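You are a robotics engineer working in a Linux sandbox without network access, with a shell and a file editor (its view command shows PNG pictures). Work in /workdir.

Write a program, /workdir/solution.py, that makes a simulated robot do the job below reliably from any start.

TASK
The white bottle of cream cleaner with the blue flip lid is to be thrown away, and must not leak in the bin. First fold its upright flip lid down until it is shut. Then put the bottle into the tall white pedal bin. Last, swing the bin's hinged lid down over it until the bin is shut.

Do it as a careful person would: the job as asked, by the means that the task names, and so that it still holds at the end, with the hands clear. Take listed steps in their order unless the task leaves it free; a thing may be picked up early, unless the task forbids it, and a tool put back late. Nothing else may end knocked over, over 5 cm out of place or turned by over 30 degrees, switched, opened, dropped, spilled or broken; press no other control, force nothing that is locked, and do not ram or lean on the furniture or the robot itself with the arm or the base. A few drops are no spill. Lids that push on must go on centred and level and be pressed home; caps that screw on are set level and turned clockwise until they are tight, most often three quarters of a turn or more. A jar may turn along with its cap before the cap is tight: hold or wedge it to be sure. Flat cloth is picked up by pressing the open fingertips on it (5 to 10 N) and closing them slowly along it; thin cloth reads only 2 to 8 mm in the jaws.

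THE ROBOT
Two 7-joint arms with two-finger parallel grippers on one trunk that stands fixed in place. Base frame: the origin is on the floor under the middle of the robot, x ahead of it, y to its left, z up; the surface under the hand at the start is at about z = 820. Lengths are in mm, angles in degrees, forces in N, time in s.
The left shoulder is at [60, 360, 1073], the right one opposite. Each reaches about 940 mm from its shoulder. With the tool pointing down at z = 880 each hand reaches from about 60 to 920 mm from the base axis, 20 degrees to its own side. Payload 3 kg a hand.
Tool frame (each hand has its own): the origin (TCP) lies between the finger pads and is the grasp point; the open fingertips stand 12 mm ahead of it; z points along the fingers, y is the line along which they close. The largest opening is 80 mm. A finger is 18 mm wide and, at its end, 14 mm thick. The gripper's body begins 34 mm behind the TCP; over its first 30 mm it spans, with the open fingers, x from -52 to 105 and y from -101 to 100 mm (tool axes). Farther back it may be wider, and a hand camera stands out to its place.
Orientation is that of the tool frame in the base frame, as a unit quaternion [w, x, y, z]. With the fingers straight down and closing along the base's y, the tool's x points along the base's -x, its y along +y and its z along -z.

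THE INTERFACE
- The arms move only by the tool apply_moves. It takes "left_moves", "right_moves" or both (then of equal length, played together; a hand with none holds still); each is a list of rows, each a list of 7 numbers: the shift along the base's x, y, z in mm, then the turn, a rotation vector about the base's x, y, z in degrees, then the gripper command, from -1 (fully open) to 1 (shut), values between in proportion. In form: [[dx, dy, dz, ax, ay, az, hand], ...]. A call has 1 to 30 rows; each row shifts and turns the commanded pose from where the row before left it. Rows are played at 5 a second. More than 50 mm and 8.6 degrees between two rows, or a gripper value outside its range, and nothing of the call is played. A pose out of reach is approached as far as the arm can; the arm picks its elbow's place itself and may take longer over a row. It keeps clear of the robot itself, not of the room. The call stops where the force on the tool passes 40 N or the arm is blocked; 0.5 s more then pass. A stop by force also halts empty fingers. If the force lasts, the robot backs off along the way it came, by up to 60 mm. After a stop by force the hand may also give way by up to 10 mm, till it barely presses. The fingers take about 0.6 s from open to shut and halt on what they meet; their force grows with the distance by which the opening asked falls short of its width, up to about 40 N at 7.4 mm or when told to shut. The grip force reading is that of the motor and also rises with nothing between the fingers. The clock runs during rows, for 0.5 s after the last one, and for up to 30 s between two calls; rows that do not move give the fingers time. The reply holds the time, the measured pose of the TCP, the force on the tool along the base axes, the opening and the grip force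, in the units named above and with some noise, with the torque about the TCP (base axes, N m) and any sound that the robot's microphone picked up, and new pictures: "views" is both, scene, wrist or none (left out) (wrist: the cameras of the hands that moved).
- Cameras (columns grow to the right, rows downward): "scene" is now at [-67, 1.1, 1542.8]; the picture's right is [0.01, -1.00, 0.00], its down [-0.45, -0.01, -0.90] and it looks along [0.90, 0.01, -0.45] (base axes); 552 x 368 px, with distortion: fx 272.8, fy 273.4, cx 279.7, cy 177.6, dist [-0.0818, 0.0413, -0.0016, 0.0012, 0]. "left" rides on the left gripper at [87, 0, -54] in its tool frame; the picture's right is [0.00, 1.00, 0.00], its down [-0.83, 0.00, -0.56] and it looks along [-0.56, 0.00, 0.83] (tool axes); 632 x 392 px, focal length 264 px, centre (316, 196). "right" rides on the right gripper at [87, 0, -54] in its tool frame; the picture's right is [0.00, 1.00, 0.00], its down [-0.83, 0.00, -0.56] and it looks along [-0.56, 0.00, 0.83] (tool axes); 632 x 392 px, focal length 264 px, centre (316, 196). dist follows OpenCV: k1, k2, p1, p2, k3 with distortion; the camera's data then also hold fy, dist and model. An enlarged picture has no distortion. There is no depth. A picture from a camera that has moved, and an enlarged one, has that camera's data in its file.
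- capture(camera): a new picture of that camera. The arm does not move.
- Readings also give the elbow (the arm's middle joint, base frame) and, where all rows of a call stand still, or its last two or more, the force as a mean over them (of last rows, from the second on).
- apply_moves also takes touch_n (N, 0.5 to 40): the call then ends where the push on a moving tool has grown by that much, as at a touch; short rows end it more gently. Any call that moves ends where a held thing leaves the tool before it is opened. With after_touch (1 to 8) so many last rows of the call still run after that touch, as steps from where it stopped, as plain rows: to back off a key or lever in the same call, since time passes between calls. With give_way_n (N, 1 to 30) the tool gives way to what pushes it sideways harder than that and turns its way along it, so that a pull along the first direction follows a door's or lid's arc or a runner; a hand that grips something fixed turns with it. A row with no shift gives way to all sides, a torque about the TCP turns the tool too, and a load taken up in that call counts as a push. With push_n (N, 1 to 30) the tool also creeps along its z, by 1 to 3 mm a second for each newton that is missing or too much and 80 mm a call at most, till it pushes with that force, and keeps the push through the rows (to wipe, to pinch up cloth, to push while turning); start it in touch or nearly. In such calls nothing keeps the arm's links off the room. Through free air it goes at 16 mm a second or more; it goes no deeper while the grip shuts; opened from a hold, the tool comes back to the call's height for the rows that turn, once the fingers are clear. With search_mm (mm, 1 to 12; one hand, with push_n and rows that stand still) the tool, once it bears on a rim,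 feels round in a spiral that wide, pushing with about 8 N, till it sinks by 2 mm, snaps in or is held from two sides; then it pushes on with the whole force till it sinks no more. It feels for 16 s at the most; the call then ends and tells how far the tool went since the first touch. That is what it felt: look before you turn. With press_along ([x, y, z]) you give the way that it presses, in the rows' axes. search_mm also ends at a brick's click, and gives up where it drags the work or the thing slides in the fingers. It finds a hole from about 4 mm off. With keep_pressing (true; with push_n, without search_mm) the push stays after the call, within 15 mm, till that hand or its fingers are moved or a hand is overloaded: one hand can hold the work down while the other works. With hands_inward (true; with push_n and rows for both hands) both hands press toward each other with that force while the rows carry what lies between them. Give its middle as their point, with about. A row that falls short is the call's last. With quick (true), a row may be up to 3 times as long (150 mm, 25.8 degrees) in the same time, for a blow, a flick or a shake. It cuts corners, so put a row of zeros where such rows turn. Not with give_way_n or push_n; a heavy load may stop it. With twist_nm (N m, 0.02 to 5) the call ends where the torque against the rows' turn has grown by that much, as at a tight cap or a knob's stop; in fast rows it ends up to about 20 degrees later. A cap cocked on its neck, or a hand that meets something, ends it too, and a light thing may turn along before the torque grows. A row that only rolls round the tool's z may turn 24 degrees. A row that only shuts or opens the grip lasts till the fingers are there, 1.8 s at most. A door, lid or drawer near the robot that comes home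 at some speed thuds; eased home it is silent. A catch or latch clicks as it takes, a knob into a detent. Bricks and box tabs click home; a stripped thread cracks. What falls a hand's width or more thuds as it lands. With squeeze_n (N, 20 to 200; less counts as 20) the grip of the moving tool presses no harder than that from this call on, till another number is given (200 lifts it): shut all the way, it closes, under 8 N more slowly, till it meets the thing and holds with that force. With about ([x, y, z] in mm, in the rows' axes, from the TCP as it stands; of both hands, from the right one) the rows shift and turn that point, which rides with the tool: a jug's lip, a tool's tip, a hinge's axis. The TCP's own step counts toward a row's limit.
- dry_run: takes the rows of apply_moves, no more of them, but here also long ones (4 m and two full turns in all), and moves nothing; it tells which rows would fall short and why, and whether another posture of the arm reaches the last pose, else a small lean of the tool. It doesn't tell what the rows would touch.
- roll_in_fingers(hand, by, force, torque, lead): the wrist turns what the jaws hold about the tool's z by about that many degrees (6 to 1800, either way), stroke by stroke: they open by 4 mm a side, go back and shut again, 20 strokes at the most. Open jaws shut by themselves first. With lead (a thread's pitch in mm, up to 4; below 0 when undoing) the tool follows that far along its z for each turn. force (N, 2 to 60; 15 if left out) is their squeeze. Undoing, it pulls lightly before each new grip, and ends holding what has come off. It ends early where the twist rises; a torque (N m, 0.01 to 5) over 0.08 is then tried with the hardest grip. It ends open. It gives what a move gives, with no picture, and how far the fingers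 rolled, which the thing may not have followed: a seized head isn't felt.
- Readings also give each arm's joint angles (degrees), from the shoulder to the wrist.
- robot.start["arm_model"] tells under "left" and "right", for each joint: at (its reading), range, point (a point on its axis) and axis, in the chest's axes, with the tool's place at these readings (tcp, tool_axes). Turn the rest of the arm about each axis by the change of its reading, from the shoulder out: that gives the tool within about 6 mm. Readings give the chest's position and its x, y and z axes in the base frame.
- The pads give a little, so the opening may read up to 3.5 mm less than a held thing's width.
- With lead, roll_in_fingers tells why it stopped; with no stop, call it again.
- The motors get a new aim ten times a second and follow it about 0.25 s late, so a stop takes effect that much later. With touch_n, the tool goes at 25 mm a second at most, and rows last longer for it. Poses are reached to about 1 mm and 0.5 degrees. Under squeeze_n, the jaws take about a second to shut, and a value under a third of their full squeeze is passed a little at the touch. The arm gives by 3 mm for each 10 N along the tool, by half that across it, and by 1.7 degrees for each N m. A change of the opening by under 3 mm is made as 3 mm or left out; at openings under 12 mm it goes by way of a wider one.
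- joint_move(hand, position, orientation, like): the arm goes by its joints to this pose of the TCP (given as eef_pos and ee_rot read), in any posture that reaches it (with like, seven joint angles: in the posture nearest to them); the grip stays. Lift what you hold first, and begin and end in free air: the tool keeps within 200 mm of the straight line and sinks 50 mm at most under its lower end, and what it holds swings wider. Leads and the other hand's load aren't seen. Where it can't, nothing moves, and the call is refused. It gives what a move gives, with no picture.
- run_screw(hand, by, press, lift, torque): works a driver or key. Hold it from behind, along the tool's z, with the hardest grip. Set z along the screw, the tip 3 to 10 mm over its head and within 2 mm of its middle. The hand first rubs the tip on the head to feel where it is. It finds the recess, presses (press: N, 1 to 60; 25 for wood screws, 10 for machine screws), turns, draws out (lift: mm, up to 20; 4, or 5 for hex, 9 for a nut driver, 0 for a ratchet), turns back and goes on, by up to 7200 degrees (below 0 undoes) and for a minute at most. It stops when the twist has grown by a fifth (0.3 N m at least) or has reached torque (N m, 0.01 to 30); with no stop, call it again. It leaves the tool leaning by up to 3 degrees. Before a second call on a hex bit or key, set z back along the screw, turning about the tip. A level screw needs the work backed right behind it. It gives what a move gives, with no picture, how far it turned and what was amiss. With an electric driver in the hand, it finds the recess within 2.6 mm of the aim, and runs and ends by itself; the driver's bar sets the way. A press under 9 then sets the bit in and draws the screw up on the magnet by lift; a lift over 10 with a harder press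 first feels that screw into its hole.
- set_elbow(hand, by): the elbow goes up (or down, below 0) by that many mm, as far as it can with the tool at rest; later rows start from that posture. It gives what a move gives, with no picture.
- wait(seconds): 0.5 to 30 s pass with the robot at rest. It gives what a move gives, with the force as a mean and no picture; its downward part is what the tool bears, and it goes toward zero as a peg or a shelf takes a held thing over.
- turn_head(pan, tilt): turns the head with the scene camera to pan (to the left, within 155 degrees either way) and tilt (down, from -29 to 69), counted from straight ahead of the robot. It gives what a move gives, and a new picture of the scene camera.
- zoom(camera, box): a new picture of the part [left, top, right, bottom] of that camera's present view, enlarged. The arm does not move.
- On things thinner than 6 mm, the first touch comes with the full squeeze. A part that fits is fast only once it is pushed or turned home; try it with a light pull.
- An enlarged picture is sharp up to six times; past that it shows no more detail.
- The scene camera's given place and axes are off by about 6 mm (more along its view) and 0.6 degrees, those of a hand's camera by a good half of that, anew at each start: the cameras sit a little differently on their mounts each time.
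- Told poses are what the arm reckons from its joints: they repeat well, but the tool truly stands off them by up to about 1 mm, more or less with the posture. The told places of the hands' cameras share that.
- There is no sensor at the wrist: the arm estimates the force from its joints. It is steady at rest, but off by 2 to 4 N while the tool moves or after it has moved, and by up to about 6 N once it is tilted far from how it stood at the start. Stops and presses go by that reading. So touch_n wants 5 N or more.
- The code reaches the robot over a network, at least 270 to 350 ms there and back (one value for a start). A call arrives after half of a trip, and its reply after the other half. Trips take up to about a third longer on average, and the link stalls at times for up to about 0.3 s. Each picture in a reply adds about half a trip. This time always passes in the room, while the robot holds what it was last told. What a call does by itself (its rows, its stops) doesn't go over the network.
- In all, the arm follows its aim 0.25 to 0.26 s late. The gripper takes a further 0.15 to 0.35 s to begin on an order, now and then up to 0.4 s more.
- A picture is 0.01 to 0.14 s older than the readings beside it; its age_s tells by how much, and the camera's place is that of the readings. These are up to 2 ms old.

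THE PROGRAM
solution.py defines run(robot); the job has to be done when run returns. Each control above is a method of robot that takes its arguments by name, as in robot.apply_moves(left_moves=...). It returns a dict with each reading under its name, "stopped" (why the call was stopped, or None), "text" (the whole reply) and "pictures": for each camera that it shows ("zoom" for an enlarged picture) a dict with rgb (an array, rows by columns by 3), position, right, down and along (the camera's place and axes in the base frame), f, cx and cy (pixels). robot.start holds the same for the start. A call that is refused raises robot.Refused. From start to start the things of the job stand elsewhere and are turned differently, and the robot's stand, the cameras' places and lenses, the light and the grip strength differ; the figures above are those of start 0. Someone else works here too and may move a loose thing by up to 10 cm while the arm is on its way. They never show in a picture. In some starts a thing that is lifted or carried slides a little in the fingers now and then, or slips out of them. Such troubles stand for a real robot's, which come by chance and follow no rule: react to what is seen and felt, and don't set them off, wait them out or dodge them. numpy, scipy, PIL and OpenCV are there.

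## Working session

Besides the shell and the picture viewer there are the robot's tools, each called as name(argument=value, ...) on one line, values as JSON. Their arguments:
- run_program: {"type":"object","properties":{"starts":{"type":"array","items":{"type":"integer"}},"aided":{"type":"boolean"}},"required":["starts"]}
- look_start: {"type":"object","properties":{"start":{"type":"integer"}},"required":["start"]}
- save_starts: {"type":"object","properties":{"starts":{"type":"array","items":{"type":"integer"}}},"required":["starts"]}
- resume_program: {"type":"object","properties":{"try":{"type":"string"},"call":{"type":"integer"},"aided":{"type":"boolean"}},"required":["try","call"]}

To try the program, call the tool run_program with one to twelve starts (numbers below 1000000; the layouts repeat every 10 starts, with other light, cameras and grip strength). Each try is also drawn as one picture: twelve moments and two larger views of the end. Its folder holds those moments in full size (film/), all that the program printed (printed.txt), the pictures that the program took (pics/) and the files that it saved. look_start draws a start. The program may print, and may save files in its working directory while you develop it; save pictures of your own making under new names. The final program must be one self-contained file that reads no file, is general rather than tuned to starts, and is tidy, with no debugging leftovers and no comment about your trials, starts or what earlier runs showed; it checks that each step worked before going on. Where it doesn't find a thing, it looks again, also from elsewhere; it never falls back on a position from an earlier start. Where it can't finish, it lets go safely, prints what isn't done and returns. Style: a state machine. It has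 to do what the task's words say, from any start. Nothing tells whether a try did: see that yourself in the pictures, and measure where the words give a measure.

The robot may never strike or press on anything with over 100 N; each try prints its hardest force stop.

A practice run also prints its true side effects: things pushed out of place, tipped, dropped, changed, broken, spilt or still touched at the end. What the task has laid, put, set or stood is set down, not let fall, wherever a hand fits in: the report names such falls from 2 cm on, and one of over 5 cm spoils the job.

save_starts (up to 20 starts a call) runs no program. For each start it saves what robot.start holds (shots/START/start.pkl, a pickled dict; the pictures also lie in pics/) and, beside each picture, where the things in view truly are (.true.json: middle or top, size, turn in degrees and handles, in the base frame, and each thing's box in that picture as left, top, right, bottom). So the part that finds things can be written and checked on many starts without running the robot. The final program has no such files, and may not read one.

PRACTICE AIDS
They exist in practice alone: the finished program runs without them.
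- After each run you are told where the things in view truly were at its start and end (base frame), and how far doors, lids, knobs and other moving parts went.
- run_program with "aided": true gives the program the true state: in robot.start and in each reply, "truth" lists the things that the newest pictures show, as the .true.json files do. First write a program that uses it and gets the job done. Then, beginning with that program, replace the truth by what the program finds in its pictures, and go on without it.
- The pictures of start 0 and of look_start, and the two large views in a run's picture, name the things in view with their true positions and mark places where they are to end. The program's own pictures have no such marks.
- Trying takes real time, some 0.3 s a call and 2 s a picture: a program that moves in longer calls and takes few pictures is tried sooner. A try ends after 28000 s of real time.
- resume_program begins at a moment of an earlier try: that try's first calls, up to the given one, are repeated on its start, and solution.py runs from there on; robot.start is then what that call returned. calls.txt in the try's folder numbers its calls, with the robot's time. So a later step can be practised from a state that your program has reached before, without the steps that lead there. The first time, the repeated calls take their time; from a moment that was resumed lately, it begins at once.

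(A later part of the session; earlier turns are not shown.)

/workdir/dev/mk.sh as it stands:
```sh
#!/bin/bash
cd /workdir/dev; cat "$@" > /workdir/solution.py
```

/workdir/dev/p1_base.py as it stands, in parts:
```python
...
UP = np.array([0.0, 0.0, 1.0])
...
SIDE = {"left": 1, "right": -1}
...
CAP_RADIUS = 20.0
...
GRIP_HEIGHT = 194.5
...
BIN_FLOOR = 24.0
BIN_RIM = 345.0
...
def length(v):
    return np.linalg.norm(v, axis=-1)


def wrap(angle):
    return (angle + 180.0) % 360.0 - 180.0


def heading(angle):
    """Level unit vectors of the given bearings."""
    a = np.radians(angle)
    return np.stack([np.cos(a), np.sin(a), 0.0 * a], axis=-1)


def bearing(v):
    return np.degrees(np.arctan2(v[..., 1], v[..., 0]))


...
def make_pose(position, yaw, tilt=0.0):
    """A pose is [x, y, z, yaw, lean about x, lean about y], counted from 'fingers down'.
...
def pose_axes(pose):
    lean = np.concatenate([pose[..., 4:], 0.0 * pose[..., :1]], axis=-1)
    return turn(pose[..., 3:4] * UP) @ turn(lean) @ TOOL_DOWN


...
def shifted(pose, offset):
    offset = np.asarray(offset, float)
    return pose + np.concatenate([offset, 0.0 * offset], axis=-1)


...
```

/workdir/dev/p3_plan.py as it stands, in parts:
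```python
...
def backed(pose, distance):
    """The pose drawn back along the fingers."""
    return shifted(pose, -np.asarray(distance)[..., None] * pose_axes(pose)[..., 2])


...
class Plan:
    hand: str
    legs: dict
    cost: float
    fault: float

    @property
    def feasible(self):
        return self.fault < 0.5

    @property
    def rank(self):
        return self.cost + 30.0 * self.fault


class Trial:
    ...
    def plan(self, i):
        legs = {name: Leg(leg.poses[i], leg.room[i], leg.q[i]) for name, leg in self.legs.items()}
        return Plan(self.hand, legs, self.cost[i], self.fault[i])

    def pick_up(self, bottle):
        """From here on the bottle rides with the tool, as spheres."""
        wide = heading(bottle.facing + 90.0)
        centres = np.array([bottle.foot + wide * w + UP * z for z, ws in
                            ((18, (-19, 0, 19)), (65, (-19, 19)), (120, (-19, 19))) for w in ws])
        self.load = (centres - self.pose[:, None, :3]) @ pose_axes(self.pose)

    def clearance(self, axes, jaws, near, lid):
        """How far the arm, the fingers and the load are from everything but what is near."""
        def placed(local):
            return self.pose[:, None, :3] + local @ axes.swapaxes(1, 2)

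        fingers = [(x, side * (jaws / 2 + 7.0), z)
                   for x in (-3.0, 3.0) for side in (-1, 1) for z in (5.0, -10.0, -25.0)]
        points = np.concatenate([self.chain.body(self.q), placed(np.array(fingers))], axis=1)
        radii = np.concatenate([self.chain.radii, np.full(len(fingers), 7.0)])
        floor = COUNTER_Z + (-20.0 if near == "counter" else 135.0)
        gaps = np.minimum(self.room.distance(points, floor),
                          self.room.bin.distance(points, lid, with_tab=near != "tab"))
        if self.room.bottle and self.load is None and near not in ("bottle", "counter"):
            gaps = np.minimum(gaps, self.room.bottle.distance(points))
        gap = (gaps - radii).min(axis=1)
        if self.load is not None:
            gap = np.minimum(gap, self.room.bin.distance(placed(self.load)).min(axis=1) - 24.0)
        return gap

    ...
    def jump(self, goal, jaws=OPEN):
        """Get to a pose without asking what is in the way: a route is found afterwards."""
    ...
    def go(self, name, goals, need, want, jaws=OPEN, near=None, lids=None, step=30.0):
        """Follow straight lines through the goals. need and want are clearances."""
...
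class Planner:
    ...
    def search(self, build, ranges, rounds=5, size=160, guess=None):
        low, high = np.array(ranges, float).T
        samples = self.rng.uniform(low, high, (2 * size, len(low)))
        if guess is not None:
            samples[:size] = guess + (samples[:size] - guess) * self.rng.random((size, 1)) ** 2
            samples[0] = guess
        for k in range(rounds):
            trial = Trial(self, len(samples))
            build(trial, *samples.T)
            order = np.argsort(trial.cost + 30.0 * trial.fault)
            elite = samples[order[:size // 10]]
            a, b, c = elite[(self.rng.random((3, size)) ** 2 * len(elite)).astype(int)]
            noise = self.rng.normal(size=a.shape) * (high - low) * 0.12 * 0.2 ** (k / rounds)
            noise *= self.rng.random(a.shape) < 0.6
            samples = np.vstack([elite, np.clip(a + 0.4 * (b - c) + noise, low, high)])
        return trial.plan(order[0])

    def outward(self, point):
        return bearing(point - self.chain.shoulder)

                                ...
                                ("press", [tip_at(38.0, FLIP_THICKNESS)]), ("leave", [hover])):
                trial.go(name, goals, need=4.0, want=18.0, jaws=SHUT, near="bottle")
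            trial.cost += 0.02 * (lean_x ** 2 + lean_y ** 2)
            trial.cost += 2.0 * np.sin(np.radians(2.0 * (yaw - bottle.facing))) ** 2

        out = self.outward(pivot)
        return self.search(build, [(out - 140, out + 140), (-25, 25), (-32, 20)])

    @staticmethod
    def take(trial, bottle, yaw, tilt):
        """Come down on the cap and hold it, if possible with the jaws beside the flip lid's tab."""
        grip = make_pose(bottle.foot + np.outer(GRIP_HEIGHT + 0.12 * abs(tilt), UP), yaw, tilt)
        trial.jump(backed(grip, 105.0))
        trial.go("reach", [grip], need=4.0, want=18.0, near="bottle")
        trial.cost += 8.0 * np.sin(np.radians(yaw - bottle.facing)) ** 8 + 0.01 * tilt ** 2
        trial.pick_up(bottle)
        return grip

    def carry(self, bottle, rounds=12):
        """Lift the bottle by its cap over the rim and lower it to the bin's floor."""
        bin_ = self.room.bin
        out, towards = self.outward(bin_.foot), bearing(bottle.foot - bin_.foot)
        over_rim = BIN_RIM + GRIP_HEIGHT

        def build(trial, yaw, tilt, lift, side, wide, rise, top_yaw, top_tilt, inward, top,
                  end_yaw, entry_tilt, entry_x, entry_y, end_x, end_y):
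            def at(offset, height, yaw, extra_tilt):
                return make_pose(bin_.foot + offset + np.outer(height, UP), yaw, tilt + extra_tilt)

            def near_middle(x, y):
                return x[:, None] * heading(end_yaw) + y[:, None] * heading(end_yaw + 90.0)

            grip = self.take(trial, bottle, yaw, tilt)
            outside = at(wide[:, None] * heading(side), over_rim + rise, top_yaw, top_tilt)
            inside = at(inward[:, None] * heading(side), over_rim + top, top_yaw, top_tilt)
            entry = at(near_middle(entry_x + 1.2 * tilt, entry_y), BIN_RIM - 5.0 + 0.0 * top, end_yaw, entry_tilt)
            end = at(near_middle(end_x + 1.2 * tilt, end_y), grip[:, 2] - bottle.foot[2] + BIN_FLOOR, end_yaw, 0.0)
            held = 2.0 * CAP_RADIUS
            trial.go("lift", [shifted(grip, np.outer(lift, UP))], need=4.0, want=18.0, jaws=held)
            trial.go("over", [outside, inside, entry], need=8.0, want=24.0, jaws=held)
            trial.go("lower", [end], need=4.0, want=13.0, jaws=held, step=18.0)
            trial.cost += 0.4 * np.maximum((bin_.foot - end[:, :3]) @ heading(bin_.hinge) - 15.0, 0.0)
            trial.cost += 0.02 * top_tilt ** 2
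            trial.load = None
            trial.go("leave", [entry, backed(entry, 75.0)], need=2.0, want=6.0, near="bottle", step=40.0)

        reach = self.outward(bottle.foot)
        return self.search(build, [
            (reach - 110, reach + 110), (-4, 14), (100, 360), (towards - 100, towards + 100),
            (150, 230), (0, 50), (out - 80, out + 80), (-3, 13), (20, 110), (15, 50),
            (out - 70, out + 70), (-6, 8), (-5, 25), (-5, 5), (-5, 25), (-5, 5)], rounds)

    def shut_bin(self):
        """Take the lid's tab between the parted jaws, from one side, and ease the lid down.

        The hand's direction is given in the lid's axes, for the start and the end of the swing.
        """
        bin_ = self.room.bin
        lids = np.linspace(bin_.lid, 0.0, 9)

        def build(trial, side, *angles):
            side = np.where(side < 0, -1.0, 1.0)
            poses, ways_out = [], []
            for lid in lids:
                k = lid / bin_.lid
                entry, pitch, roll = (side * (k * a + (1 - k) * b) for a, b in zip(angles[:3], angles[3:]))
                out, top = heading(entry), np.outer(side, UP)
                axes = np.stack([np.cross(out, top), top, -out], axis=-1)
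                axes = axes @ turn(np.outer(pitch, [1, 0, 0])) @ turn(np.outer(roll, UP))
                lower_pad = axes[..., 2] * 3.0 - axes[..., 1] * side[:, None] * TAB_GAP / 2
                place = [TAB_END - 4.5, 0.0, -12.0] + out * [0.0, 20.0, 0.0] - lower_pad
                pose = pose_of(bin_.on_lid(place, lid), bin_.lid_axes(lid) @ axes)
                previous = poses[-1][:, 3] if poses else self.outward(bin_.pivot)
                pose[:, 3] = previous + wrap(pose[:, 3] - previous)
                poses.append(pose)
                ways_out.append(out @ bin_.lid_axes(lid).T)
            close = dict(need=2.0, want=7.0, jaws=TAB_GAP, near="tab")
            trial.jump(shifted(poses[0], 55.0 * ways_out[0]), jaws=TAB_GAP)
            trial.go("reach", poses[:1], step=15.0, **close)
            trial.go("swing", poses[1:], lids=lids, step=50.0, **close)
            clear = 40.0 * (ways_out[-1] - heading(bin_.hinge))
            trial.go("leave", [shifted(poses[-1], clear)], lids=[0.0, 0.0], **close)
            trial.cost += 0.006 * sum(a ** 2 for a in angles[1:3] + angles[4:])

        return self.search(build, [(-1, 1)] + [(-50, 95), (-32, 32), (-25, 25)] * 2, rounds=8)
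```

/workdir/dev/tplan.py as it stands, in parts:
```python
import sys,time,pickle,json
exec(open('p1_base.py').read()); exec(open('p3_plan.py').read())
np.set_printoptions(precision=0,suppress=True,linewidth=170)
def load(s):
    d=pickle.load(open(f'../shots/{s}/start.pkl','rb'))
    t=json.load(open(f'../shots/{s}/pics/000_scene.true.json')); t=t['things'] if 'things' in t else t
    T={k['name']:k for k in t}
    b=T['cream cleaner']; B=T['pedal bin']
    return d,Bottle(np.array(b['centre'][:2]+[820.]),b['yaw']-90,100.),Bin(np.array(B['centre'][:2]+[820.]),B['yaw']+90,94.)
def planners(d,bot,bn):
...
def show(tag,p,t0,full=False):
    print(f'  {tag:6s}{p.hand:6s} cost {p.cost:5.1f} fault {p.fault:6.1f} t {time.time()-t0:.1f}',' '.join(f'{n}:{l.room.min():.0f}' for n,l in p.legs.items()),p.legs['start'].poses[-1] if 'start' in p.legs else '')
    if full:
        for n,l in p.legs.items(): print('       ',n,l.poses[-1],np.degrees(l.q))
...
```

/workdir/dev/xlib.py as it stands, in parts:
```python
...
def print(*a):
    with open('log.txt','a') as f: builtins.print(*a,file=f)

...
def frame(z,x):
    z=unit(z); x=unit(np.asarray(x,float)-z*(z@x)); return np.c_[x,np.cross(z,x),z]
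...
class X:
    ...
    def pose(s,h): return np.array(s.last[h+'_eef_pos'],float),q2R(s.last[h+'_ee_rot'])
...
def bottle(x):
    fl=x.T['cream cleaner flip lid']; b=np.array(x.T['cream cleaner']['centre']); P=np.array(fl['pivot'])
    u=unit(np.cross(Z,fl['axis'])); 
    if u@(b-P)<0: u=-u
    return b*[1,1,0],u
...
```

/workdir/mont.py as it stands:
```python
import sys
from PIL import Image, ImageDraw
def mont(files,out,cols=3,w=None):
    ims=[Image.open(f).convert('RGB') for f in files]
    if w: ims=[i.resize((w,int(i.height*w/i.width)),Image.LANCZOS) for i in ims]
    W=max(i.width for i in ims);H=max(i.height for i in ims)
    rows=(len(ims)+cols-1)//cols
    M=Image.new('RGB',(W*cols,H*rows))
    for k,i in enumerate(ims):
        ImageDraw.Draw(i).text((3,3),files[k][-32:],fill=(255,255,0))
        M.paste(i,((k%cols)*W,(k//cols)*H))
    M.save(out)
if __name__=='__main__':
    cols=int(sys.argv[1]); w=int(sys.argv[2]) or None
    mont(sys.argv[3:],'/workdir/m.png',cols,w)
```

View /workdir/m.png

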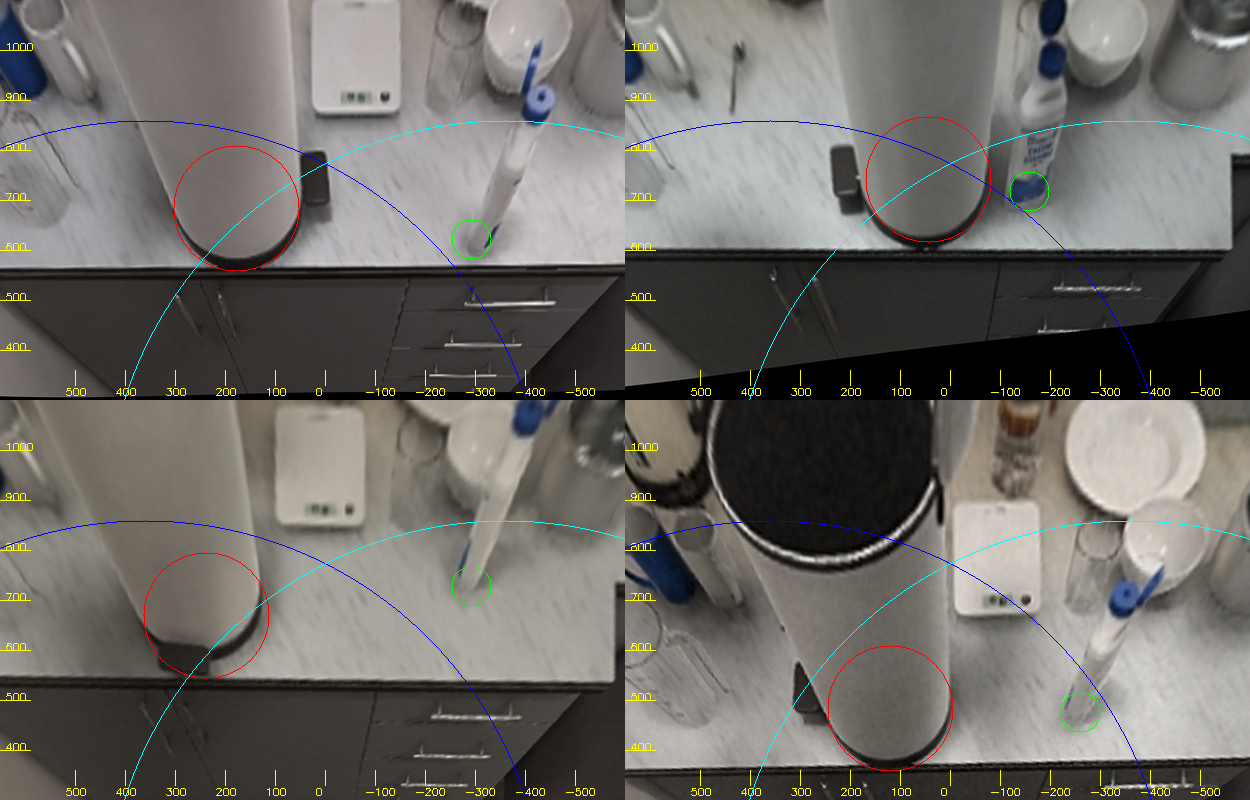

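```bash
cd /workdir/dev; export OMP_NUM_THREADS=1; python3 - <<'E'
s=open('p3_plan.py').read()
old=s[s.index("    def pick_up(self, bottle):"):s.index("    def clearance(")]
new='''    def pick_up(self, foot, facing):
        """From here on the bottle rides with the tool, as spheres."""
        offsets = np.array([heading(facing + 90.0) * side + UP * z for z, sides in
                            ((18, (-19, 0, 19)), (65, (-19, 19)), (120, (-19, 19))) for side in sides])
        self.load = ((foot - self.pose[:, :3])[:, None] + offsets) @ pose_axes(self.pose)

'''
s=s.replace(old,new)
old=s[s.index("    @staticmethod\n    def take("):s.index("    def shut_bin(self):")]
new='''    @staticmethod
    def take(trial, foot, facing, yaw, tilt):
        """Come down on the cap and hold it, if possible with the jaws beside the flip lid's tab."""
        grip = make_pose(foot + np.outer(GRIP_HEIGHT + 0.12 * abs(tilt), UP), yaw, tilt)
        trial.jump(backed(grip, 105.0))
        trial.go("reach", [grip], need=4.0, want=18.0, near="bottle")
        trial.cost += 8.0 * np.sin(np.radians(yaw - facing)) ** 8 + 0.01 * tilt ** 2
        trial.pick_up(foot, facing)
        return grip

    def carry(self, bottle, counter=None, guess=None, rounds=12):
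        """Lift the bottle by its cap over the rim and lower it to the bin's floor.

        With a map of the counter, the search also picks the free spot to take the bottle from.
        """
        bin_ = self.room.bin
        over_rim = BIN_RIM + GRIP_HEIGHT

        def build(trial, spot_x, spot_y, yaw, tilt, lift, bend_x, bend_y, bend_z, side, wide, rise, top_yaw,
                  top_tilt, inward, top, end_yaw, entry_tilt, entry_x, entry_y, end_x, end_y):
            def at(offset, height, yaw, extra_tilt):
                return make_pose(bin_.foot + offset + np.outer(height, UP), yaw, tilt + extra_tilt)

            def near_middle(x, y):
                return (x + 1.2 * tilt)[:, None] * heading(end_yaw) + y[:, None] * heading(end_yaw + 90.0)

            foot = bottle.foot + np.stack([spot_x, spot_y, 0.0 * tilt], axis=-1)
            if counter:
                trial.fault += counter.shortfall(bottle.foot, foot)
                trial.cost += 0.01 * length(foot - bottle.foot)
            grip = self.take(trial, foot, bottle.facing, yaw, tilt)
            lifted = shifted(grip, np.outer(lift, UP))
            outside = at(wide[:, None] * heading(side), over_rim + rise, top_yaw, top_tilt)
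            bend = shifted((lifted + outside) / 2, np.stack([bend_x, bend_y, bend_z], axis=-1))
            inside = at(inward[:, None] * heading(side), over_rim + top, top_yaw, top_tilt)
            entry = at(near_middle(entry_x, entry_y), BIN_RIM - 5.0 + 0.0 * tilt, end_yaw, entry_tilt)
            end = at(near_middle(end_x, end_y), grip[:, 2] - bottle.foot[2] + BIN_FLOOR, end_yaw, 0.0)
            held = 2.0 * CAP_RADIUS
            trial.go("lift", [lifted], need=4.0, want=18.0, jaws=held)
            trial.go("over", [bend, outside, inside], need=8.0, want=24.0, jaws=held)
            trial.go("lower", [entry, end], need=4.0, want=13.0, jaws=held)
            trial.cost += 0.4 * np.maximum((bin_.foot - end[:, :3]) @ heading(bin_.hinge) - 15.0, 0.0)
            trial.cost += 0.02 * top_tilt ** 2
            trial.load = None
            trial.go("leave", [entry, backed(entry, 75.0)], need=2.0, want=6.0, near="bottle", step=60.0)

        reach, out = self.outward(bottle.foot), self.outward(bin_.foot)
        side = bin_.hinge + 180.0 + np.clip(wrap(bearing(bottle.foot - bin_.foot) - bin_.hinge - 180.0), -90, 90)
        side = out + 180.0 + wrap(side - out - 180.0) / 2
        shift = 320.0 if counter else 0.0
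        return self.search(build, [
            (-shift / 2, shift / 2), (-shift, shift), (reach - 120, reach + 120), (-4, 16), (40, 300),
            (-150, 60), (-100, 100), (0, 110), (side - 80, side + 80), (150, 230), (0, 50),
            (out - 80, out + 80), (-3, 13), (20, 110), (15, 50), (out - 70, out + 70), (-8, 8),
            (-5, 25), (-5, 5), (-5, 25), (-5, 5)], rounds, guess=guess)

    def move_over(self, bottle, spot):
        """Carry the bottle just above the counter to another spot."""
        def build(trial, yaw, tilt, twist):
            grip = self.take(trial, bottle.foot, bottle.facing, yaw, tilt)
            end = shifted(grip, spot - bottle.foot) + np.outer(twist, [0, 0, 0, 1, 0, 0])
            held = 2.0 * CAP_RADIUS
            trial.go("lift", [shifted(grip, 14.0 * UP)], need=4.0, want=18.0, jaws=held)
            trial.go("lower", [shifted(end, 14.0 * UP), end], need=6.0, want=18.0, jaws=held)
            trial.load = None
            trial.go("leave", [backed(end, 105.0)], need=4.0, want=18.0, near="bottle")

        reach = self.outward(bottle.foot)
        return self.search(build, [(reach - 130, reach + 130), (-5, 35), (-70, 70)])

'''
s=s.replace(old,new)
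s=s.replace("    cost: float\n    fault: float\n","    cost: float\n    fault: float\n    settings: np.ndarray = None\n")
s=s.replace("        return trial.plan(order[0])\n\n    def outward","        return replace(trial.plan(order[0]), settings=elite[0])\n\n    def outward")
open('p3_plan.py','w').write(s)
E
cat > t4.py <<'E'
exec(open('tplan.py').read().split('if __name')[0])
class Ctr:
    def __init__(s,e): s.e=e
    def shortfall(s,a,b): return np.maximum(s.e+52-b[:,0],0)+np.maximum(b[:,0]-s.e-230,0)
for s in map(int,sys.argv[1:]):
    d,bot,bn=load(s); P=planners(d,bot,bn); print('layout',s)
    for h in SIDE:
      for rep in range(2):
        t0=time.time(); pl=P[h].carry(bot); show('c',pl,t0)
        if pl.fault<30: print('     ',pl.settings)
        if pl.fault>100: break
    for h in ['left']+['right']*(s in(1,7)):
      for rep in range(2):
        t0=time.time(); pl=P[h].carry(bot,Ctr({0:560,1:600,4:545,7:365}[s])); show('c*',pl,t0); print('     ',pl.settings)
        t0=time.time(); show('  mv',P['right'].move_over(bot,bot.foot+[*pl.settings[:2],0]),t0)
E
(python3 t4.py 0 1 > /tmp/a.txt &  python3 t4.py 4 7 > /tmp/b.txt; wait); cat /tmp/a.txt /tmp/b.txt
```

```text
layout 0
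  c     left   cost 115.0 fault  203.1 t 4.7 start:37 reach:30 lift:23 over:-7 lower:-3 leave:-0 [ 601. -271. 1117.  -46.    0.  -16.]
  c     right  cost  77.2 fault    8.5 t 4.3 start:84 reach:49 lift:72 over:8 lower:-4 leave:5 [ 617. -321. 1117.   83.    0.  -16.]
      [  0.   0.  83.  16. 148.  53. -52.  40. 237. 210.  20.  53.  13. 110.  39.  45.   8.  -5.  -1.   0.  -2.]
  c     right  cost  71.1 fault    8.6 t 4.2 start:61 reach:49 lift:64 over:13 lower:-5 leave:5 [ 594. -282. 1117.  -19.    0.  -16.]
      [   0.    0.  -19.   16.  105. -103.  -16.   13.  231.  171.   31.   47.   10.  108.   22.   48.    8.   -4.    0.   -4.   -1.]
  c*    left   cost  12.5 fault    0.0 t 4.1 start:74 reach:48 lift:70 over:23 lower:11 leave:11 [ 615. -129. 1120.   32.    0.   -6.]
      [  3. 169.  32.   6.  90. -50. -44.  41. 196. 175.  32. -18.   5.  75.  35. -67.  -3.   2.  -3.   6.   1.]
    mv  right  cost   4.1 fault    0.0 t 0.6 start:71 reach:48 lift:62 lower:46 leave:43 [ 621. -292. 1120.   38.    0.   -0.]
  c*    left   cost  11.3 fault    0.0 t 4.3 start:75 reach:48 lift:69 over:27 lower:12 leave:12 [ 613. -153. 1120.   33.    0.   -6.]
      [  1. 145.  33.   6.  64. -96. -11.  22. 214. 175.  33.  -4.   5.  94.  42. -64.   6.  10.  -0.   6.  -0.]
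    mv  right  cost   4.0 fault    0.0 t 0.6 start:71 reach:48 lift:62 lower:48 leave:46 [ 621. -292. 1120.   38.    0.   -0.]
layout 1
  c     left   cost 134.9 fault  182.8 t 4.4 start:-25 reach:-34 lift:-38 over:-49 lower:2 leave:9 [ 689. -154. 1117.   -8.    0.  -16.]
  c     right  cost  84.4 fault    0.8 t 4.2 start:17 reach:16 lift:4 over:13 lower:3 leave:4 [ 699. -177. 1118.   46.    0.  -15.]
      [  0.   0.  46.  15.  54. -30. -97.   2. 205. 207.  17.  54.  11. 107.  36.  52.   6.   5.  -1.  23.  -3.]
  c     right  cost  96.3 fault    1.4 t 4.2 start:17 reach:14 lift:3 over:9 lower:3 leave:5 [ 700. -177. 1118.   46.    0.  -14.]
      [  0.   0.  46.  14.  51.  -9. -96.  74. 206. 229.  17.  23.  10. 102.  31.  51.   8.  17.   1.  24.   2.]
  c*    left   cost  65.1 fault   31.0 t 4.3 start:42 reach:14 lift:-6 over:8 lower:8 leave:8 [ 616.  177. 1119.  -46.    0.  -12.]
      [ -87.  320.  -46.   12.  221. -108.   16.   43.  141.  209.   18.  -15.    8.   90.   22.  -58.    4.   15.   -4.   11.   -0.]
    mv  right  cost  91.8 fault   51.5 t 1.0 start:25 reach:4 lift:4 lower:-45 leave:3 [ 674. -175. 1111.   22.    0.  -27.]
  c*    left   cost  73.7 fault   30.7 t 4.6 start:41 reach:13 lift:-7 over:8 lower:6 leave:9 [ 618.  178. 1119.  -48.    0.  -12.]
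      [ -86.  320.  -48.   12.  141. -146.   61.   78.  163.  197.   10.  -38.    5.   91.   27.  -29.    8.    3.   -2.   23.   -0.]
    mv  right  cost  94.3 fault   53.7 t 1.0 start:34 reach:3 lift:3 lower:-39 leave:-2 [ 667. -175. 1109.   19.    0.  -31.]
  c*    right  cost  30.7 fault    0.0 t 4.6 start:51 reach:40 lift:32 over:27 lower:7 leave:10 [ 671. -212. 1119.   56.    0.  -11.]
      [-36. -37.  56.  11.  97. -89. -21.  67. 200. 193.  37.  45.  13. 108.  36.  45.   8.   4.  -0.   8.   2.]
    mv  right  cost   7.1 fault    0.0 t 0.7 start:25 reach:21 lift:18 lower:25 leave:48 [ 696. -180. 1117.   46.    0.  -17.]
  c*    right  cost  35.5 fault    0.0 t 5.0 start:108 reach:49 lift:76 over:20 lower:7 leave:8 [ 685. -428. 1118.   70.    0.  -13.]
      [ -25. -248.   70.   13.  164.    1.  -48.   40.  195.  230.   11.   47.   12.  109.   43.   52.    8.    7.    1.   18.    0.]
    mv  right  cost   7.9 fault    0.0 t 0.8 start:24 reach:21 lift:18 lower:30 leave:74 [ 696. -180. 1117.   46.    0.  -17.]
layout 4
  c     left   cost 100.3 fault  626.1 t 5.1 start:29 reach:30 lift:26 over:2 lower:-8 leave:9 [ 703. -276. 1117.  -34.    0.  -16.]
  c     right  cost 111.7 fault  467.2 t 4.6 start:81 reach:49 lift:73 over:2 lower:-15 leave:-15 [ 700. -283. 1117.  -18.    0.  -16.]
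  c*    left   cost  12.6 fault    0.0 t 4.3 start:60 reach:48 lift:62 over:24 lower:12 leave:11 [ 610. -125. 1120.  -78.    0.   -3.]
      [-116.  162.  -78.    3.   97.   21.   -2.   63.  220.  195.   30.   -7.    5.   46.   39.   27.    2.    7.   -1.    9.   -0.]
    mv  right  cost   4.4 fault    0.0 t 0.6 start:113 reach:48 lift:62 lower:48 leave:46 [ 727. -292. 1120.   30.    0.   -0.]
  c*    left   cost  11.3 fault    0.0 t 4.1 start:83 reach:48 lift:68 over:25 lower:12 leave:12 [ 678.  -62. 1120.   32.    0.   -1.]
      [-49. 230.  32.   1.  61. -32.  23.  61. 223. 199.  35.   4.   4.  72.  35. -23.  -1.   4.   0.   9.   0.]
    mv  right  cost   4.5 fault    0.0 t 0.7 start:113 reach:48 lift:62 lower:48 leave:64 [ 727. -292. 1120.   31.    0.   -0.]
layout 7
  c     left   cost 102.7 fault   51.5 t 5.0 start:16 reach:-10 lift:-8 over:-18 lower:7 leave:10 [ 460. -236. 1117.  -57.    0.  -16.]
  c     left   cost  96.0 fault   54.0 t 5.4 start:17 reach:-10 lift:-8 over:-20 lower:7 leave:9 [ 459. -236. 1117.  -55.    0.  -16.]
  c     right  cost  57.5 fault   25.8 t 4.5 start:50 reach:48 lift:49 over:-18 lower:5 leave:8 [ 470. -257. 1120.  -22.    0.   -4.]
      [   0.    0.  -22.    4.  152. -128.  -91.   52.  311.  199.   27.   45.   10.   28.   18.   66.   -6.    5.   -3.   18.   -0.]
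  c     right  cost  65.8 fault   20.5 t 4.5 start:31 reach:39 lift:42 over:-8 lower:5 leave:4 [ 457. -253. 1119.  -20.    0.  -11.]
      [  0.   0. -20.  11. 142.  60.  -3.  28. 320. 211.  39.  19.   7.  28.  26. -18.  -7.   9.  -5.   5.   5.]
  c*    left   cost  74.0 fault   29.3 t 5.1 start:26 reach:7 lift:4 over:-21 lower:9 leave:9 [ 420. -206. 1120.  -25.    0.    1.]
      [ -58.   55.  -25.   -1.  247. -101.  -86.   34.   97.  170.    8.   33.   -3.   88.   42.  -62.    2.   12.    3.   16.    1.]
    mv  right  cost   3.0 fault    0.0 t 0.6 start:76 reach:48 lift:62 lower:48 leave:44 [ 479. -259. 1120.   17.    0.    2.]
  c*    left   cost  46.8 fault    0.0 t 5.2 start:40 reach:11 lift:15 over:8 lower:8 leave:10 [ 407. -207. 1120.   16.    0.   -7.]
      [ -56.   56.   16.    7.  237.  -70. -100.   24.  153.  180.   17.  -84.   -3.   50.   48.  -25.    5.   19.    4.    3.   -5.]
    mv  right  cost   3.0 fault    0.0 t 0.6 start:76 reach:48 lift:62 lower:48 leave:44 [ 479. -259. 1120.   16.    0.    2.]
  c*    right  cost  75.6 fault    8.9 t 5.2 start:30 reach:33 lift:35 over:-1 lower:4 leave:6 [ 411. -447. 1118.  -41.    0.  -14.]
      [ -46. -204.  -41.   14.  155.  -29.   37.   49.  320.  230.   50.    7.   12.   32.   49.  -16.   -4.   21.    1.   -4.    3.]
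    mv  right  cost   3.6 fault    0.0 t 0.8 start:75 reach:48 lift:62 lower:48 leave:74 [ 481. -259. 1120.   17.    0.    3.]
  c*    right  cost  70.3 fault   15.8 t 4.9 start:43 reach:43 lift:43 over:-8 lower:4 leave:4 [ 440. -338. 1119.  -28.    0.  -10.]
      [-19. -86. -28.  10. 129.  27.   5.  95. 321. 192.  40.  14.  11.  43.  17. -22.   5.   3.   3.  13.   5.]
    mv  right  cost   3.0 fault    0.0 t 0.6 start:77 reach:48 lift:62 lower:48 leave:74 [ 478. -259. 1120.   17.    0.    1.]
```

```bash
cd /workdir/dev; export OMP_NUM_THREADS=1; python3 - <<'E'
s=open('p3_plan.py').read()
a=s.index("        side = bin_.hinge + 180.0 + np.clip"); b=s.index("        shift = 320.0")
s=s[:a]+s[b:]
s=s.replace("(side - 80, side + 80), (150, 230)","(out + 90, out + 270), (150, 230)")
s=s.replace("(-4, 16), (40, 300),","(-4, 16), (20, 250),")
s=s.replace("(-150, 60), (-100, 100), (0, 110)","(-170, 30), (-100, 100), (0, 110)")
s=s.replace("trial.cost += 0.02 * top_tilt ** 2","trial.cost += 0.02 * top_tilt ** 2 + 0.04 * np.maximum(120.0 - lift, 0.0)")
s=s.replace("(-3, 13), (20, 110), (15, 50)","(-3, 13), (20, 120), (15, 50)")
open('p3_plan.py','w').write(s)
E
(python3 t4.py 1 > /tmp/a.txt &  python3 t4.py 7 > /tmp/b.txt; wait); cat /tmp/a.txt /tmp/b.txt
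```

```text
layout 1
  c     left   cost 140.3 fault  145.3 t 4.6 start:-24 reach:-34 lift:-31 over:-23 lower:4 leave:8 [ 689. -154. 1117.   -8.    0.  -16.]
  c     right  cost  69.5 fault    0.0 t 4.2 start:15 reach:13 lift:9 over:17 lower:4 leave:8 [ 700. -176. 1118.   46.    0.  -14.]
      [  0.   0.  46.  14.  20. -37. -83.   1. 196. 204.  32.  53.  11. 115.  45.  47.   6.   4.   0.  23.  -3.]
  c     right  cost  78.9 fault   15.4 t 4.4 start:27 reach:14 lift:2 over:2 lower:-3 leave:6 [ 699. -180. 1117.   50.    0.  -16.]
      [  0.   0.  50.  16.  94. -89. -28.  34. 209. 221.  46.  32.   5. 101.  22.  45.   5.   8.  -2.  14.   1.]
  c*    left   cost 111.3 fault   21.6 t 4.6 start:12 reach:5 lift:5 over:-12 lower:2 leave:6 [ 734.   25. 1119. -111.    0.  -12.]
      [   8.  163. -111.   12.   99.   -1.   -0.   10.  122.  152.   29.  -27.   13.  113.   44.  -20.    2.   10.   -1.   25.    4.]
    mv  right  cost  49.6 fault   81.6 t 0.8 start:22 reach:18 lift:18 lower:-37 leave:-34 [ 688. -179. 1115.   36.    0.  -20.]
  c*    left   cost  83.5 fault    0.0 t 5.1 start:11 reach:16 lift:23 over:8 lower:4 leave:8 [ 633. -198. 1118.   -2.    0.  -15.]
      [-58. -41.  -2.  15.  39. -83.  95.  34. 162. 227.  21. -15.   4. 108.  49. -74.   7.  25.  -4.  -4.  -1.]
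    mv  right  cost   7.2 fault    0.0 t 0.7 start:25 reach:21 lift:18 lower:40 leave:61 [ 696. -180. 1117.   46.    0.  -17.]
  c*    right  cost  28.2 fault    0.0 t 4.9 start:95 reach:48 lift:75 over:23 lower:8 leave:9 [ 702. -325. 1119.   59.    0.  -12.]
      [  -5. -149.   59.   12.   54.  -48.  -62.   73.  191.  200.   29.   52.   13.  120.   45.   46.    8.    2.   -1.   13.   -2.]
    mv  right  cost   7.5 fault    0.0 t 0.7 start:25 reach:21 lift:18 lower:31 leave:74 [ 696. -180. 1117.   46.    0.  -17.]
  c*    right  cost  34.8 fault    0.0 t 5.1 start:114 reach:48 lift:76 over:21 lower:6 leave:10 [ 745. -352. 1119.   48.    0.  -12.]
      [  42. -177.   48.   12.  136. -120.    6.   47.  198.  190.   33.   43.   13.   87.   24.   44.    8.    3.    2.   21.   -0.]
    mv  right  cost   7.7 fault    0.0 t 0.8 start:24 reach:21 lift:18 lower:19 leave:74 [ 696. -180. 1117.   45.    0.  -17.]
layout 7
  c     left   cost 115.5 fault   58.0 t 5.1 start:8 reach:-12 lift:-9 over:-19 lower:5 leave:5 [ 472. -231. 1117.  -81.    0.  -16.]
  c     left   cost  93.8 fault   38.7 t 5.1 start:21 reach:-14 lift:-14 over:12 lower:2 leave:6 [ 449. -249. 1117.  -23.    0.  -16.]
  c     right  cost  70.6 fault   15.9 t 4.7 start:65 reach:48 lift:67 over:-6 lower:2 leave:3 [ 459. -263. 1119.   10.    0.  -10.]
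      [  0.   0.  10.  10. 213. -23.  14.  54. 318. 221.  41.   9.  13.  35.  40.  68.  -6.  22.   4.  24.   2.]
  c     right  cost  65.0 fault   10.9 t 5.1 start:30 reach:37 lift:40 over:-3 lower:4 leave:4 [ 456. -253. 1119.  -18.    0.  -12.]
      [   0.    0.  -18.   12.  183. -115. -100.   32.  318.  230.   45.    5.   12.   39.   50.  -16.   -8.    3.   -5.    4.    5.]
  c*    left   cost  62.6 fault   15.3 t 6.0 start:22 reach:20 lift:15 over:-7 lower:5 leave:6 [ 398. -182. 1119.   11.    0.  -11.]
      [ -59.   82.   11.   11.  249. -158.  -92.  105.   80.  226.   31.  -41.   -3.   62.   19.  -93.   -5.   -5.    5.   -4.    5.]
    mv  right  cost   3.0 fault    0.0 t 0.7 start:77 reach:48 lift:62 lower:42 leave:31 [ 477. -260. 1120.   16.    0.    1.]
  c*    left   cost  24.1 fault    0.0 t 5.3 start:28 reach:27 lift:22 over:15 lower:8 leave:10 [ 402. -189. 1119.   14.    0.   -9.]
      [ -58.   76.   14.    9.  228.  -35. -100.   43.  201.  218.   17. -106.    1.   78.   32.  -41.   -5.    7.   -1.    1.   -3.]
    mv  right  cost   3.0 fault    0.0 t 0.7 start:77 reach:48 lift:62 lower:44 leave:34 [ 478. -260. 1120.   17.    0.    1.]
  c*    right  cost  70.6 fault   19.8 t 5.3 start:52 reach:47 lift:47 over:-11 lower:3 leave:4 [ 491. -539. 1120.  -64.    0.   -3.]
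      [  18. -284.  -64.    3.  224.   30.   77.   56.  313.  188.    9.   80.   11.   21.   32.   58.   -8.   -5.    1.   17.   -5.]
    mv  right  cost   3.7 fault    0.0 t 0.9 start:78 reach:48 lift:62 lower:26 leave:26 [ 475. -260. 1120.   17.    0.   -0.]
  c*    right  cost  66.8 fault   11.8 t 5.2 start:92 reach:48 lift:71 over:-2 lower:3 leave:7 [ 572. -525. 1119. -102.    0.  -12.]
      [  92. -286. -102.   12.  176.  -60.  -87.   32.  318.  205.   49.    5.   11.   50.   50.  -22.    4.    5.    1.   17.    4.]
    mv  right  cost   3.8 fault    0.0 t 0.9 start:78 reach:48 lift:62 lower:31 leave:31 [ 475. -260. 1120.   17.    0.   -0.]
```

```bash
cd /workdir/dev; export OMP_NUM_THREADS=1; python3 - <<'E'
s=open('p3_plan.py').read()
s=s.replace("(out + 90, out + 270), (150, 230)","(min(sides) - 10, max(sides) + 10), (150, 230)")
s=s.replace("        shift = 320.0","        sides = [180.0, out + 180.0, bearing(bin_.foot - bottle.foot) + 180.0]\n        shift = 320.0")
old=s[s.index("            elite = samples[order"):s.index("        return replace(trial.plan")]
new='''            elite = samples[order[:size // 10]]
            a, b, c = elite[(self.rng.random((3, size)) ** 2 * len(elite)).astype(int)]
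            chance = self.rng.random(a.shape)
            children = np.where(chance > 0.7, b, a + 0.3 * (b - c))
            spread = (high - low) * 0.25 * 0.25 ** (k / rounds) * self.rng.random((size, 1))
            children += self.rng.normal(size=a.shape) * spread * (chance < 3.0 / len(low))
            samples = np.vstack([elite, np.clip(children, low, high)])
'''
s=s.replace(old,new)
open('p3_plan.py','w').write(s)
E
cat > t5.py <<'E'
exec(open('t4.py').read().split('for s in map')[0])
for s in map(int,sys.argv[1:]):
    d,bot,bn=load(s); P=planners(d,bot,bn); print('layout',s)
    for rep in range(5):
        t0=time.time(); pl=P['right'].carry(bot,rounds=14); show('c',pl,t0); print('     ',pl.settings)
    for h in SIDE:
      for rep in range(3):
        t0=time.time(); pl=P[h].carry(bot,Ctr({0:560,1:600,4:545,7:365}[s]),rounds=14); show('c*',pl,t0); print('     ',pl.settings)
E
(python3 t5.py 1 > /tmp/a.txt &  python3 t5.py 7 > /tmp/b.txt; wait); cat /tmp/a.txt /tmp/b.txt
```

```text
layout 1
  c     right  cost  64.6 fault    0.0 t 3.9 start:16 reach:12 lift:8 over:17 lower:4 leave:5 [ 701. -176. 1118.   47.    0.  -14.]
      [  0.   0.  47.  14.  20. -19. -64.  46. 201. 229.   6.  49.   9. 120.  38.  51.   6.   2.   3.  16.  -5.]
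  c     right  cost  63.6 fault    0.0 t 4.1 start:16 reach:14 lift:10 over:17 lower:4 leave:6 [ 700. -176. 1118.   46.    0.  -14.]
      [   0.    0.   46.   14.   20. -108.  -80.   70.  206.  192.   33.   59.    7.  115.   26.   49.    7.    5.    0.   23.   -3.]
  c     right  cost  65.4 fault    0.0 t 4.3 start:13 reach:12 lift:8 over:20 lower:4 leave:6 [ 701. -175. 1118.   46.    0.  -13.]
      [   0.    0.   46.   13.   20. -124.  -83.   47.  203.  222.   26.   57.   12.  118.   30.   47.    7.   -2.    2.   16.   -3.]
  c     right  cost  76.0 fault    0.6 t 4.4 start:11 reach:12 lift:9 over:17 lower:3 leave:5 [ 701. -175. 1118.   44.    0.  -13.]
      [   0.    0.   44.   13.   22. -130.  -77.   65.  204.  182.   31.   57.   10.   97.   21.   49.    8.    9.   -3.   -5.   -1.]
  c     right  cost 100.3 fault    8.2 t 5.9 start:23 reach:8 lift:-3 over:10 lower:3 leave:5 [ 702. -182. 1117.   56.    0.  -16.]
      [   0.    0.   56.   16.  119. -170.  -75.   39.  206.  223.   25.   58.   11.   89.   22.   58.    7.   16.    4.   25.   -4.]
  c*    left   cost  66.6 fault   28.8 t 5.0 start:35 reach:10 lift:-11 over:8 lower:9 leave:9 [ 620.  175. 1119.  -36.    0.  -12.]
      [ -79.  320.  -36.   12.  185. -146.  100.   56.  146.  160.   23.  -51.   11.   81.   33.  -62.    4.    6.   -4.    9.   -1.]
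  c*    left   cost  79.6 fault   27.4 t 4.9 start:33 reach:7 lift:-14 over:8 lower:7 leave:9 [ 626.  176. 1119.  -40.    0.  -12.]
      [ -75.  320.  -40.   12.  249. -165.  100.    5.  145.  230.   26.  -17.   11.   95.   39.  -57.    3.    8.   -2.   14.    4.]
  c*    left   cost  66.0 fault   28.1 t 5.4 start:39 reach:11 lift:-13 over:9 lower:7 leave:8 [ 618.  178. 1118.  -34.    0.  -15.]
      [-77. 320. -34.  15. 212. -76.  99.  39. 145. 230.  41. -67.   6. 104.  23. -74.   3.   8.  -3.   3.  -5.]
  c*    right  cost  23.6 fault    0.0 t 5.8 start:90 reach:48 lift:75 over:22 lower:7 leave:10 [ 637. -396. 1119.   31.    0.  -11.]
      [ -64. -228.   31.   11.  131.   12.   15.   22.  203.  226.   25.   39.   12.  110.   35.   42.    8.    1.    0.   11.   -0.]
  c*    right  cost  21.9 fault    0.0 t 5.7 start:70 reach:48 lift:48 over:21 lower:7 leave:7 [ 671. -245. 1119.   41.    0.  -12.]
      [-31. -73.  41.  12. 143. -40. -36.  52. 202. 211.  29.  46.  10. 118.  33.  47.   8.  -1.   2.  15.  -2.]
  c*    right  cost  23.0 fault    0.0 t 6.1 start:74 reach:48 lift:48 over:22 lower:7 leave:9 [ 682. -266. 1119.   36.    0.  -11.]
      [-20. -97.  36.  11. 250. -97.  26.  75. 199. 176.  38.  47.  12. 117.  24.  40.   8.   1.   5.  12.   3.]
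layout 7
  c     right  cost  49.0 fault   33.8 t 4.1 start:47 reach:47 lift:47 over:-26 lower:6 leave:8 [ 468. -257. 1120.  -23.    0.   -5.]
      [  0.   0. -23.   5.  91.  24.  39.  90. 241. 222.  16.  52.   5.  29.  33.  36.  -3.  13.  -3.  16.   5.]
  c     right  cost  46.4 fault   29.9 t 3.9 start:100 reach:48 lift:59 over:-22 lower:5 leave:6 [ 477. -258. 1120.   59.    0.    1.]
      [  0.   0.  59.  -1.  23. -34.  -5.  29. 204. 150.  43.  25.   1. 110.  35.  70.   4.  24.   1.   9.  -1.]
  c     right  cost  40.7 fault   33.1 t 4.1 start:81 reach:48 lift:76 over:-25 lower:6 leave:8 [ 478. -259. 1120.   25.    0.    1.]
      [   0.    0.   25.   -1.  170.   28. -100.   21.  209.  150.    3.   44.    6.   88.   38.   73.   -4.   -5.    2.    4.    0.]
  c     right  cost  51.2 fault   38.7 t 4.4 start:62 reach:48 lift:60 over:-31 lower:4 leave:6 [ 465. -259. 1120.   -6.    0.   -6.]
      [  0.   0.  -6.   6. 175. -65. -49.  19. 272. 198.  45.  29.  10.  20.  37.  -5.  -1.  13.  -1.  11.   5.]
  c     right  cost  42.7 fault   33.8 t 5.8 start:105 reach:48 lift:74 over:-26 lower:6 leave:6 [ 472. -265. 1120.   50.    0.   -4.]
      [  0.   0.  50.   4. 208. -36. -26. 105. 238. 226.   4.  42.   5.  57.  47.  68.  -2.  15.  -2.  14.   0.]
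  c*    left   cost  25.6 fault    0.0 t 5.8 start:26 reach:13 lift:15 over:18 lower:10 leave:10 [ 424. -191. 1120.   24.    0.   -7.]
      [-41.  74.  24.   7.  69. -65. -97.  44. 208. 227.  49. -80.  -1.  70.  30. -13.   7.  23.  -0.  10.  -0.]
  c*    left   cost  20.4 fault    0.0 t 5.7 start:42 reach:17 lift:21 over:15 lower:10 leave:11 [ 403. -204. 1119.   12.    0.  -10.]
      [-56.  60.  12.  10. 114. -14. -78.  92. 197. 212.  31. -67.  -0.  65.  27.  11.  -5.   7.  -3.   2.   3.]
  c*    left   cost  18.2 fault    0.0 t 5.9 start:27 reach:27 lift:19 over:20 lower:8 leave:9 [ 402. -194. 1119.    2.    0.   -9.]
      [ -57.   67.    2.    9.  236.  -32.  -99.   27.  208.  228.   22. -109.   -3.   68.   41.  -46.    0.   14.    3.    1.    4.]
  c*    right  cost  49.2 fault   34.2 t 6.3 start:95 reach:48 lift:74 over:-26 lower:5 leave:6 [ 556. -330. 1120.   57.    0.   -4.]
      [  83.  -65.   57.    4.  156. -144. -100.   50.  237.  229.   41.   51.    5.   35.   16.   80.   -6.   13.    4.   19.    3.]
  c*    right  cost  53.9 fault   31.0 t 6.2 start:121 reach:48 lift:87 over:-23 lower:5 leave:6 [ 557. -388. 1120.  119.    0.    3.]
      [  83. -132.  119.   -3.   78. -106.  -91.   90.  213.  150.   46.   28.    5.   74.   15.  117.   -2.    6.    3.   17.    5.]
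  c*    right  cost  52.5 fault   33.7 t 6.2 start:77 reach:48 lift:76 over:-25 lower:4 leave:7 [ 579. -348. 1120.   -2.    0.    2.]
      [100. -88.  -2.  -2. 197. -65.  33. 101. 184. 152.  45.  48.  10.  96.  23.  48.  -2.  25.  -1.   1.  -1.]
```

```bash
cd /workdir; ls runs/011_start5 runs/011_start5/film | head -40; python3 mont.py 2 0 $(ls runs/011_start5/film/*.png | sed -n '2p;8p')
```

```text
runs/011_start5:
calls.txt
film
film.png
ik.pkl
log.txt
pics
printed.txt
solution.py

runs/011_start5/film:
00_0s.png
01_14s.png
02_26s.png
03_38s.png
04_51s.png
05_65s.png
06_85s.png
07_99s.png
08_113s.png
09_128s.png
10_147s.png
11_158s.png
```

View /workdir/m.png

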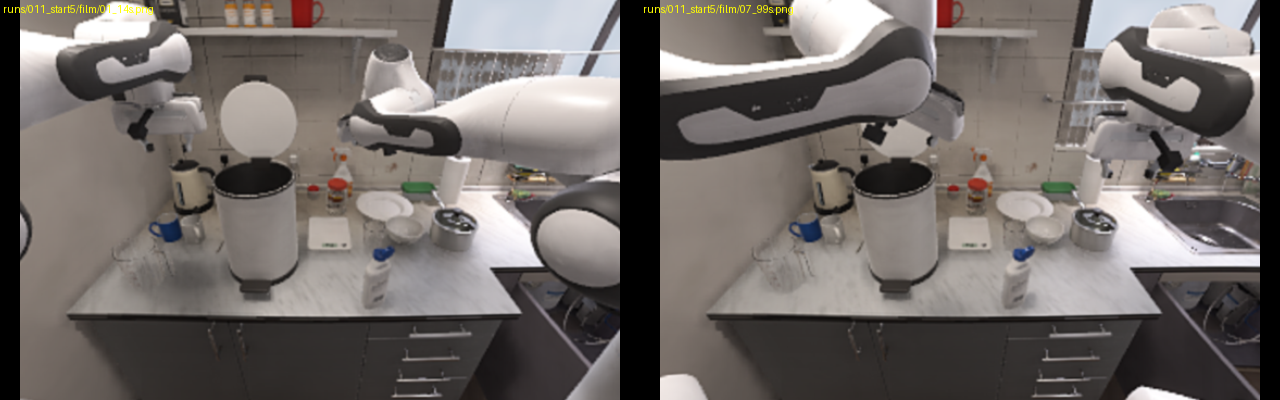

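```bash
cd /workdir/dev; cat > e9.py <<'E'
def run(robot):
    x=X(robot); h='right'
    R=frame(-Z,[-1,0,0])
    x.go(h,[([450,-100,1300],R)])
    for z in (900,1000,1100,1200,1300,1400,1480):
        p,R0=x.pose(h)
        rows=[[0,100,z-1300,0,0,0,-1]]+[[-20,0,0,0,0,0,-1]]*22
        o=robot.dry_run(right_moves=rows); print(z,o['text'][:600])
    x.go(h,[([520,-100,1300],R)])
    x.go(h,[([520,-100,1300],frame([-.6,0,-.8],[0,1,0]))])
    x.go(h,[([480,-60,1300],frame([-.75,0,-.6],[.6,.5,-.75]))],views='wrist')
    x.go('left',[([500,200,1300],frame([-.5,-.5,-.7],[1,0,0]))],views='wrist')
E
./mk.sh xlib.py e9.py
```

```text
(no output)
```

run_program(starts=[5])

```text
start 5: the program ran to its end; ended at 20 s after 12 calls; force stops 0; side effects: none; picture: runs/012_start5/film.png
truly, at the start (base frame, mm): cream cleaner flip lid middle [495.0, -189.0, 1046.0], turned to 100.0 degrees (shut 0.0, open 150.0); cream cleaner middle [519.0, -177.0, 923.0], turned 116.0 degrees; pedal bin middle [700.0, 190.0, 992.0], turned -90.0 degrees; pedal bin lid middle [848.0, 190.0, 1294.0], turned to 94.0 degrees (shut 0.0, open 94.0)
truly, at the end (base frame, mm): cream cleaner flip lid middle [495.0, -189.0, 1046.0], turned to 100.0 degrees (shut 0.0, open 150.0); cream cleaner middle [519.0, -177.0, 923.0], turned 116.0 degrees; pedal bin middle [700.0, 190.0, 992.0], turned -90.0 degrees; pedal bin lid middle [848.0, 190.0, 1294.0], turned to 94.0 degrees (shut 0.0, open 94.0); pedal middle [550.0, 190.0, 859.0], turned to -0.0 degrees (shut 0.0, open 6.0)
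truly, parts that move: cream cleaner flip lid turns from 0 (shut) to 150 (open) degrees: 100 at the start, 100 to 100 on the way, 100 at the end; pedal bin lid turns from 0 (shut) to 94 (open) degrees: 94 at the start, 94 to 94 on the way, 94 at the end; pedal turns from 0 (shut) to 6 (open) degrees: -0 at the start, -0 to -0 on the way, -0 at the end
```

```bash
cd /workdir; cut -c1-700 runs/012_start5/log.txt; python3 mont.py 2 0 $(ls runs/012_start5/pics/*.png | tail -2)
```

```text
[2.9]  right p [ 451.1 -100.6 1299.4] err [ 1.1 -0.6 -0.6] F [-1.1, -0.2, -0.5] w 79.9 0.0 q [14, -15, 16, 100, 4, 94, 30] |  []
900 every row is in reach
1000 every row is in reach
1100 every row is in reach
1200 every row is in reach
1300 every row is in reach
1400 right hand would fall short: row 22 (row 22: the arm would meet the robot's body; short by 10.0 mm and 0.0 degrees; no clear posture reaches the last pose from here; it does with the tool turned by [-11.0, 11.0, 0.0] degrees about the base axes)
1480 right hand would fall short: row 1, 2, 3, 4, 5, 22, 23 (row 1: the arm is stretched; short by 42.0 mm and 0.0 degrees; no clear posture reaches the last pose from here; it does with the tool turned by [0.0, 30.0, 0.0] degrees about the base axes)
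[7.2]  right p [ 518.   -99.  1301.2] err [-2.   1.   1.2] F [-0.6, -1.1, -0.9] w 79.9 0.0 q [13, -4, 16, 88, 1, 95, 29] |  []
[11.4]  right p [ 521.3 -100.1 1299.7] err [ 1.3 -0.1 -0.3] F [-0.7, 0.0, -0.9] w 79.9 0.1 q [32, 33, -23, 37, 32, 146, 120] |  []
[13.3]  right p [ 514.2  -95.5 1297.5] err [ 34.2 -35.5  -2.5] F [0.5, -0.5, -1.3] w 79.9 0.1 q [45, 52, -95, 29, 88, 162, 119] |  ['right hand out of reach, approached as far as the arm can: row 2 (row 2: joint 7 at its end (1 is at the shoulder); short by 3.0 mm and 4.0 degrees)']
[19.3]  left p [ 511.1  225.5 1300.7] err [11.1 25.5  0.7] F [-1.3, 1.0, 1.3] w 79.9 0.0 q [49, 64, -123, 65, 82, 172, 118] |  ['left hand out of reach, approached as far as the arm can: row 19 (row 19: joint 7 at its end (1 is at the shoulder); short by 3.0 mm and 3.0 degrees)']
```

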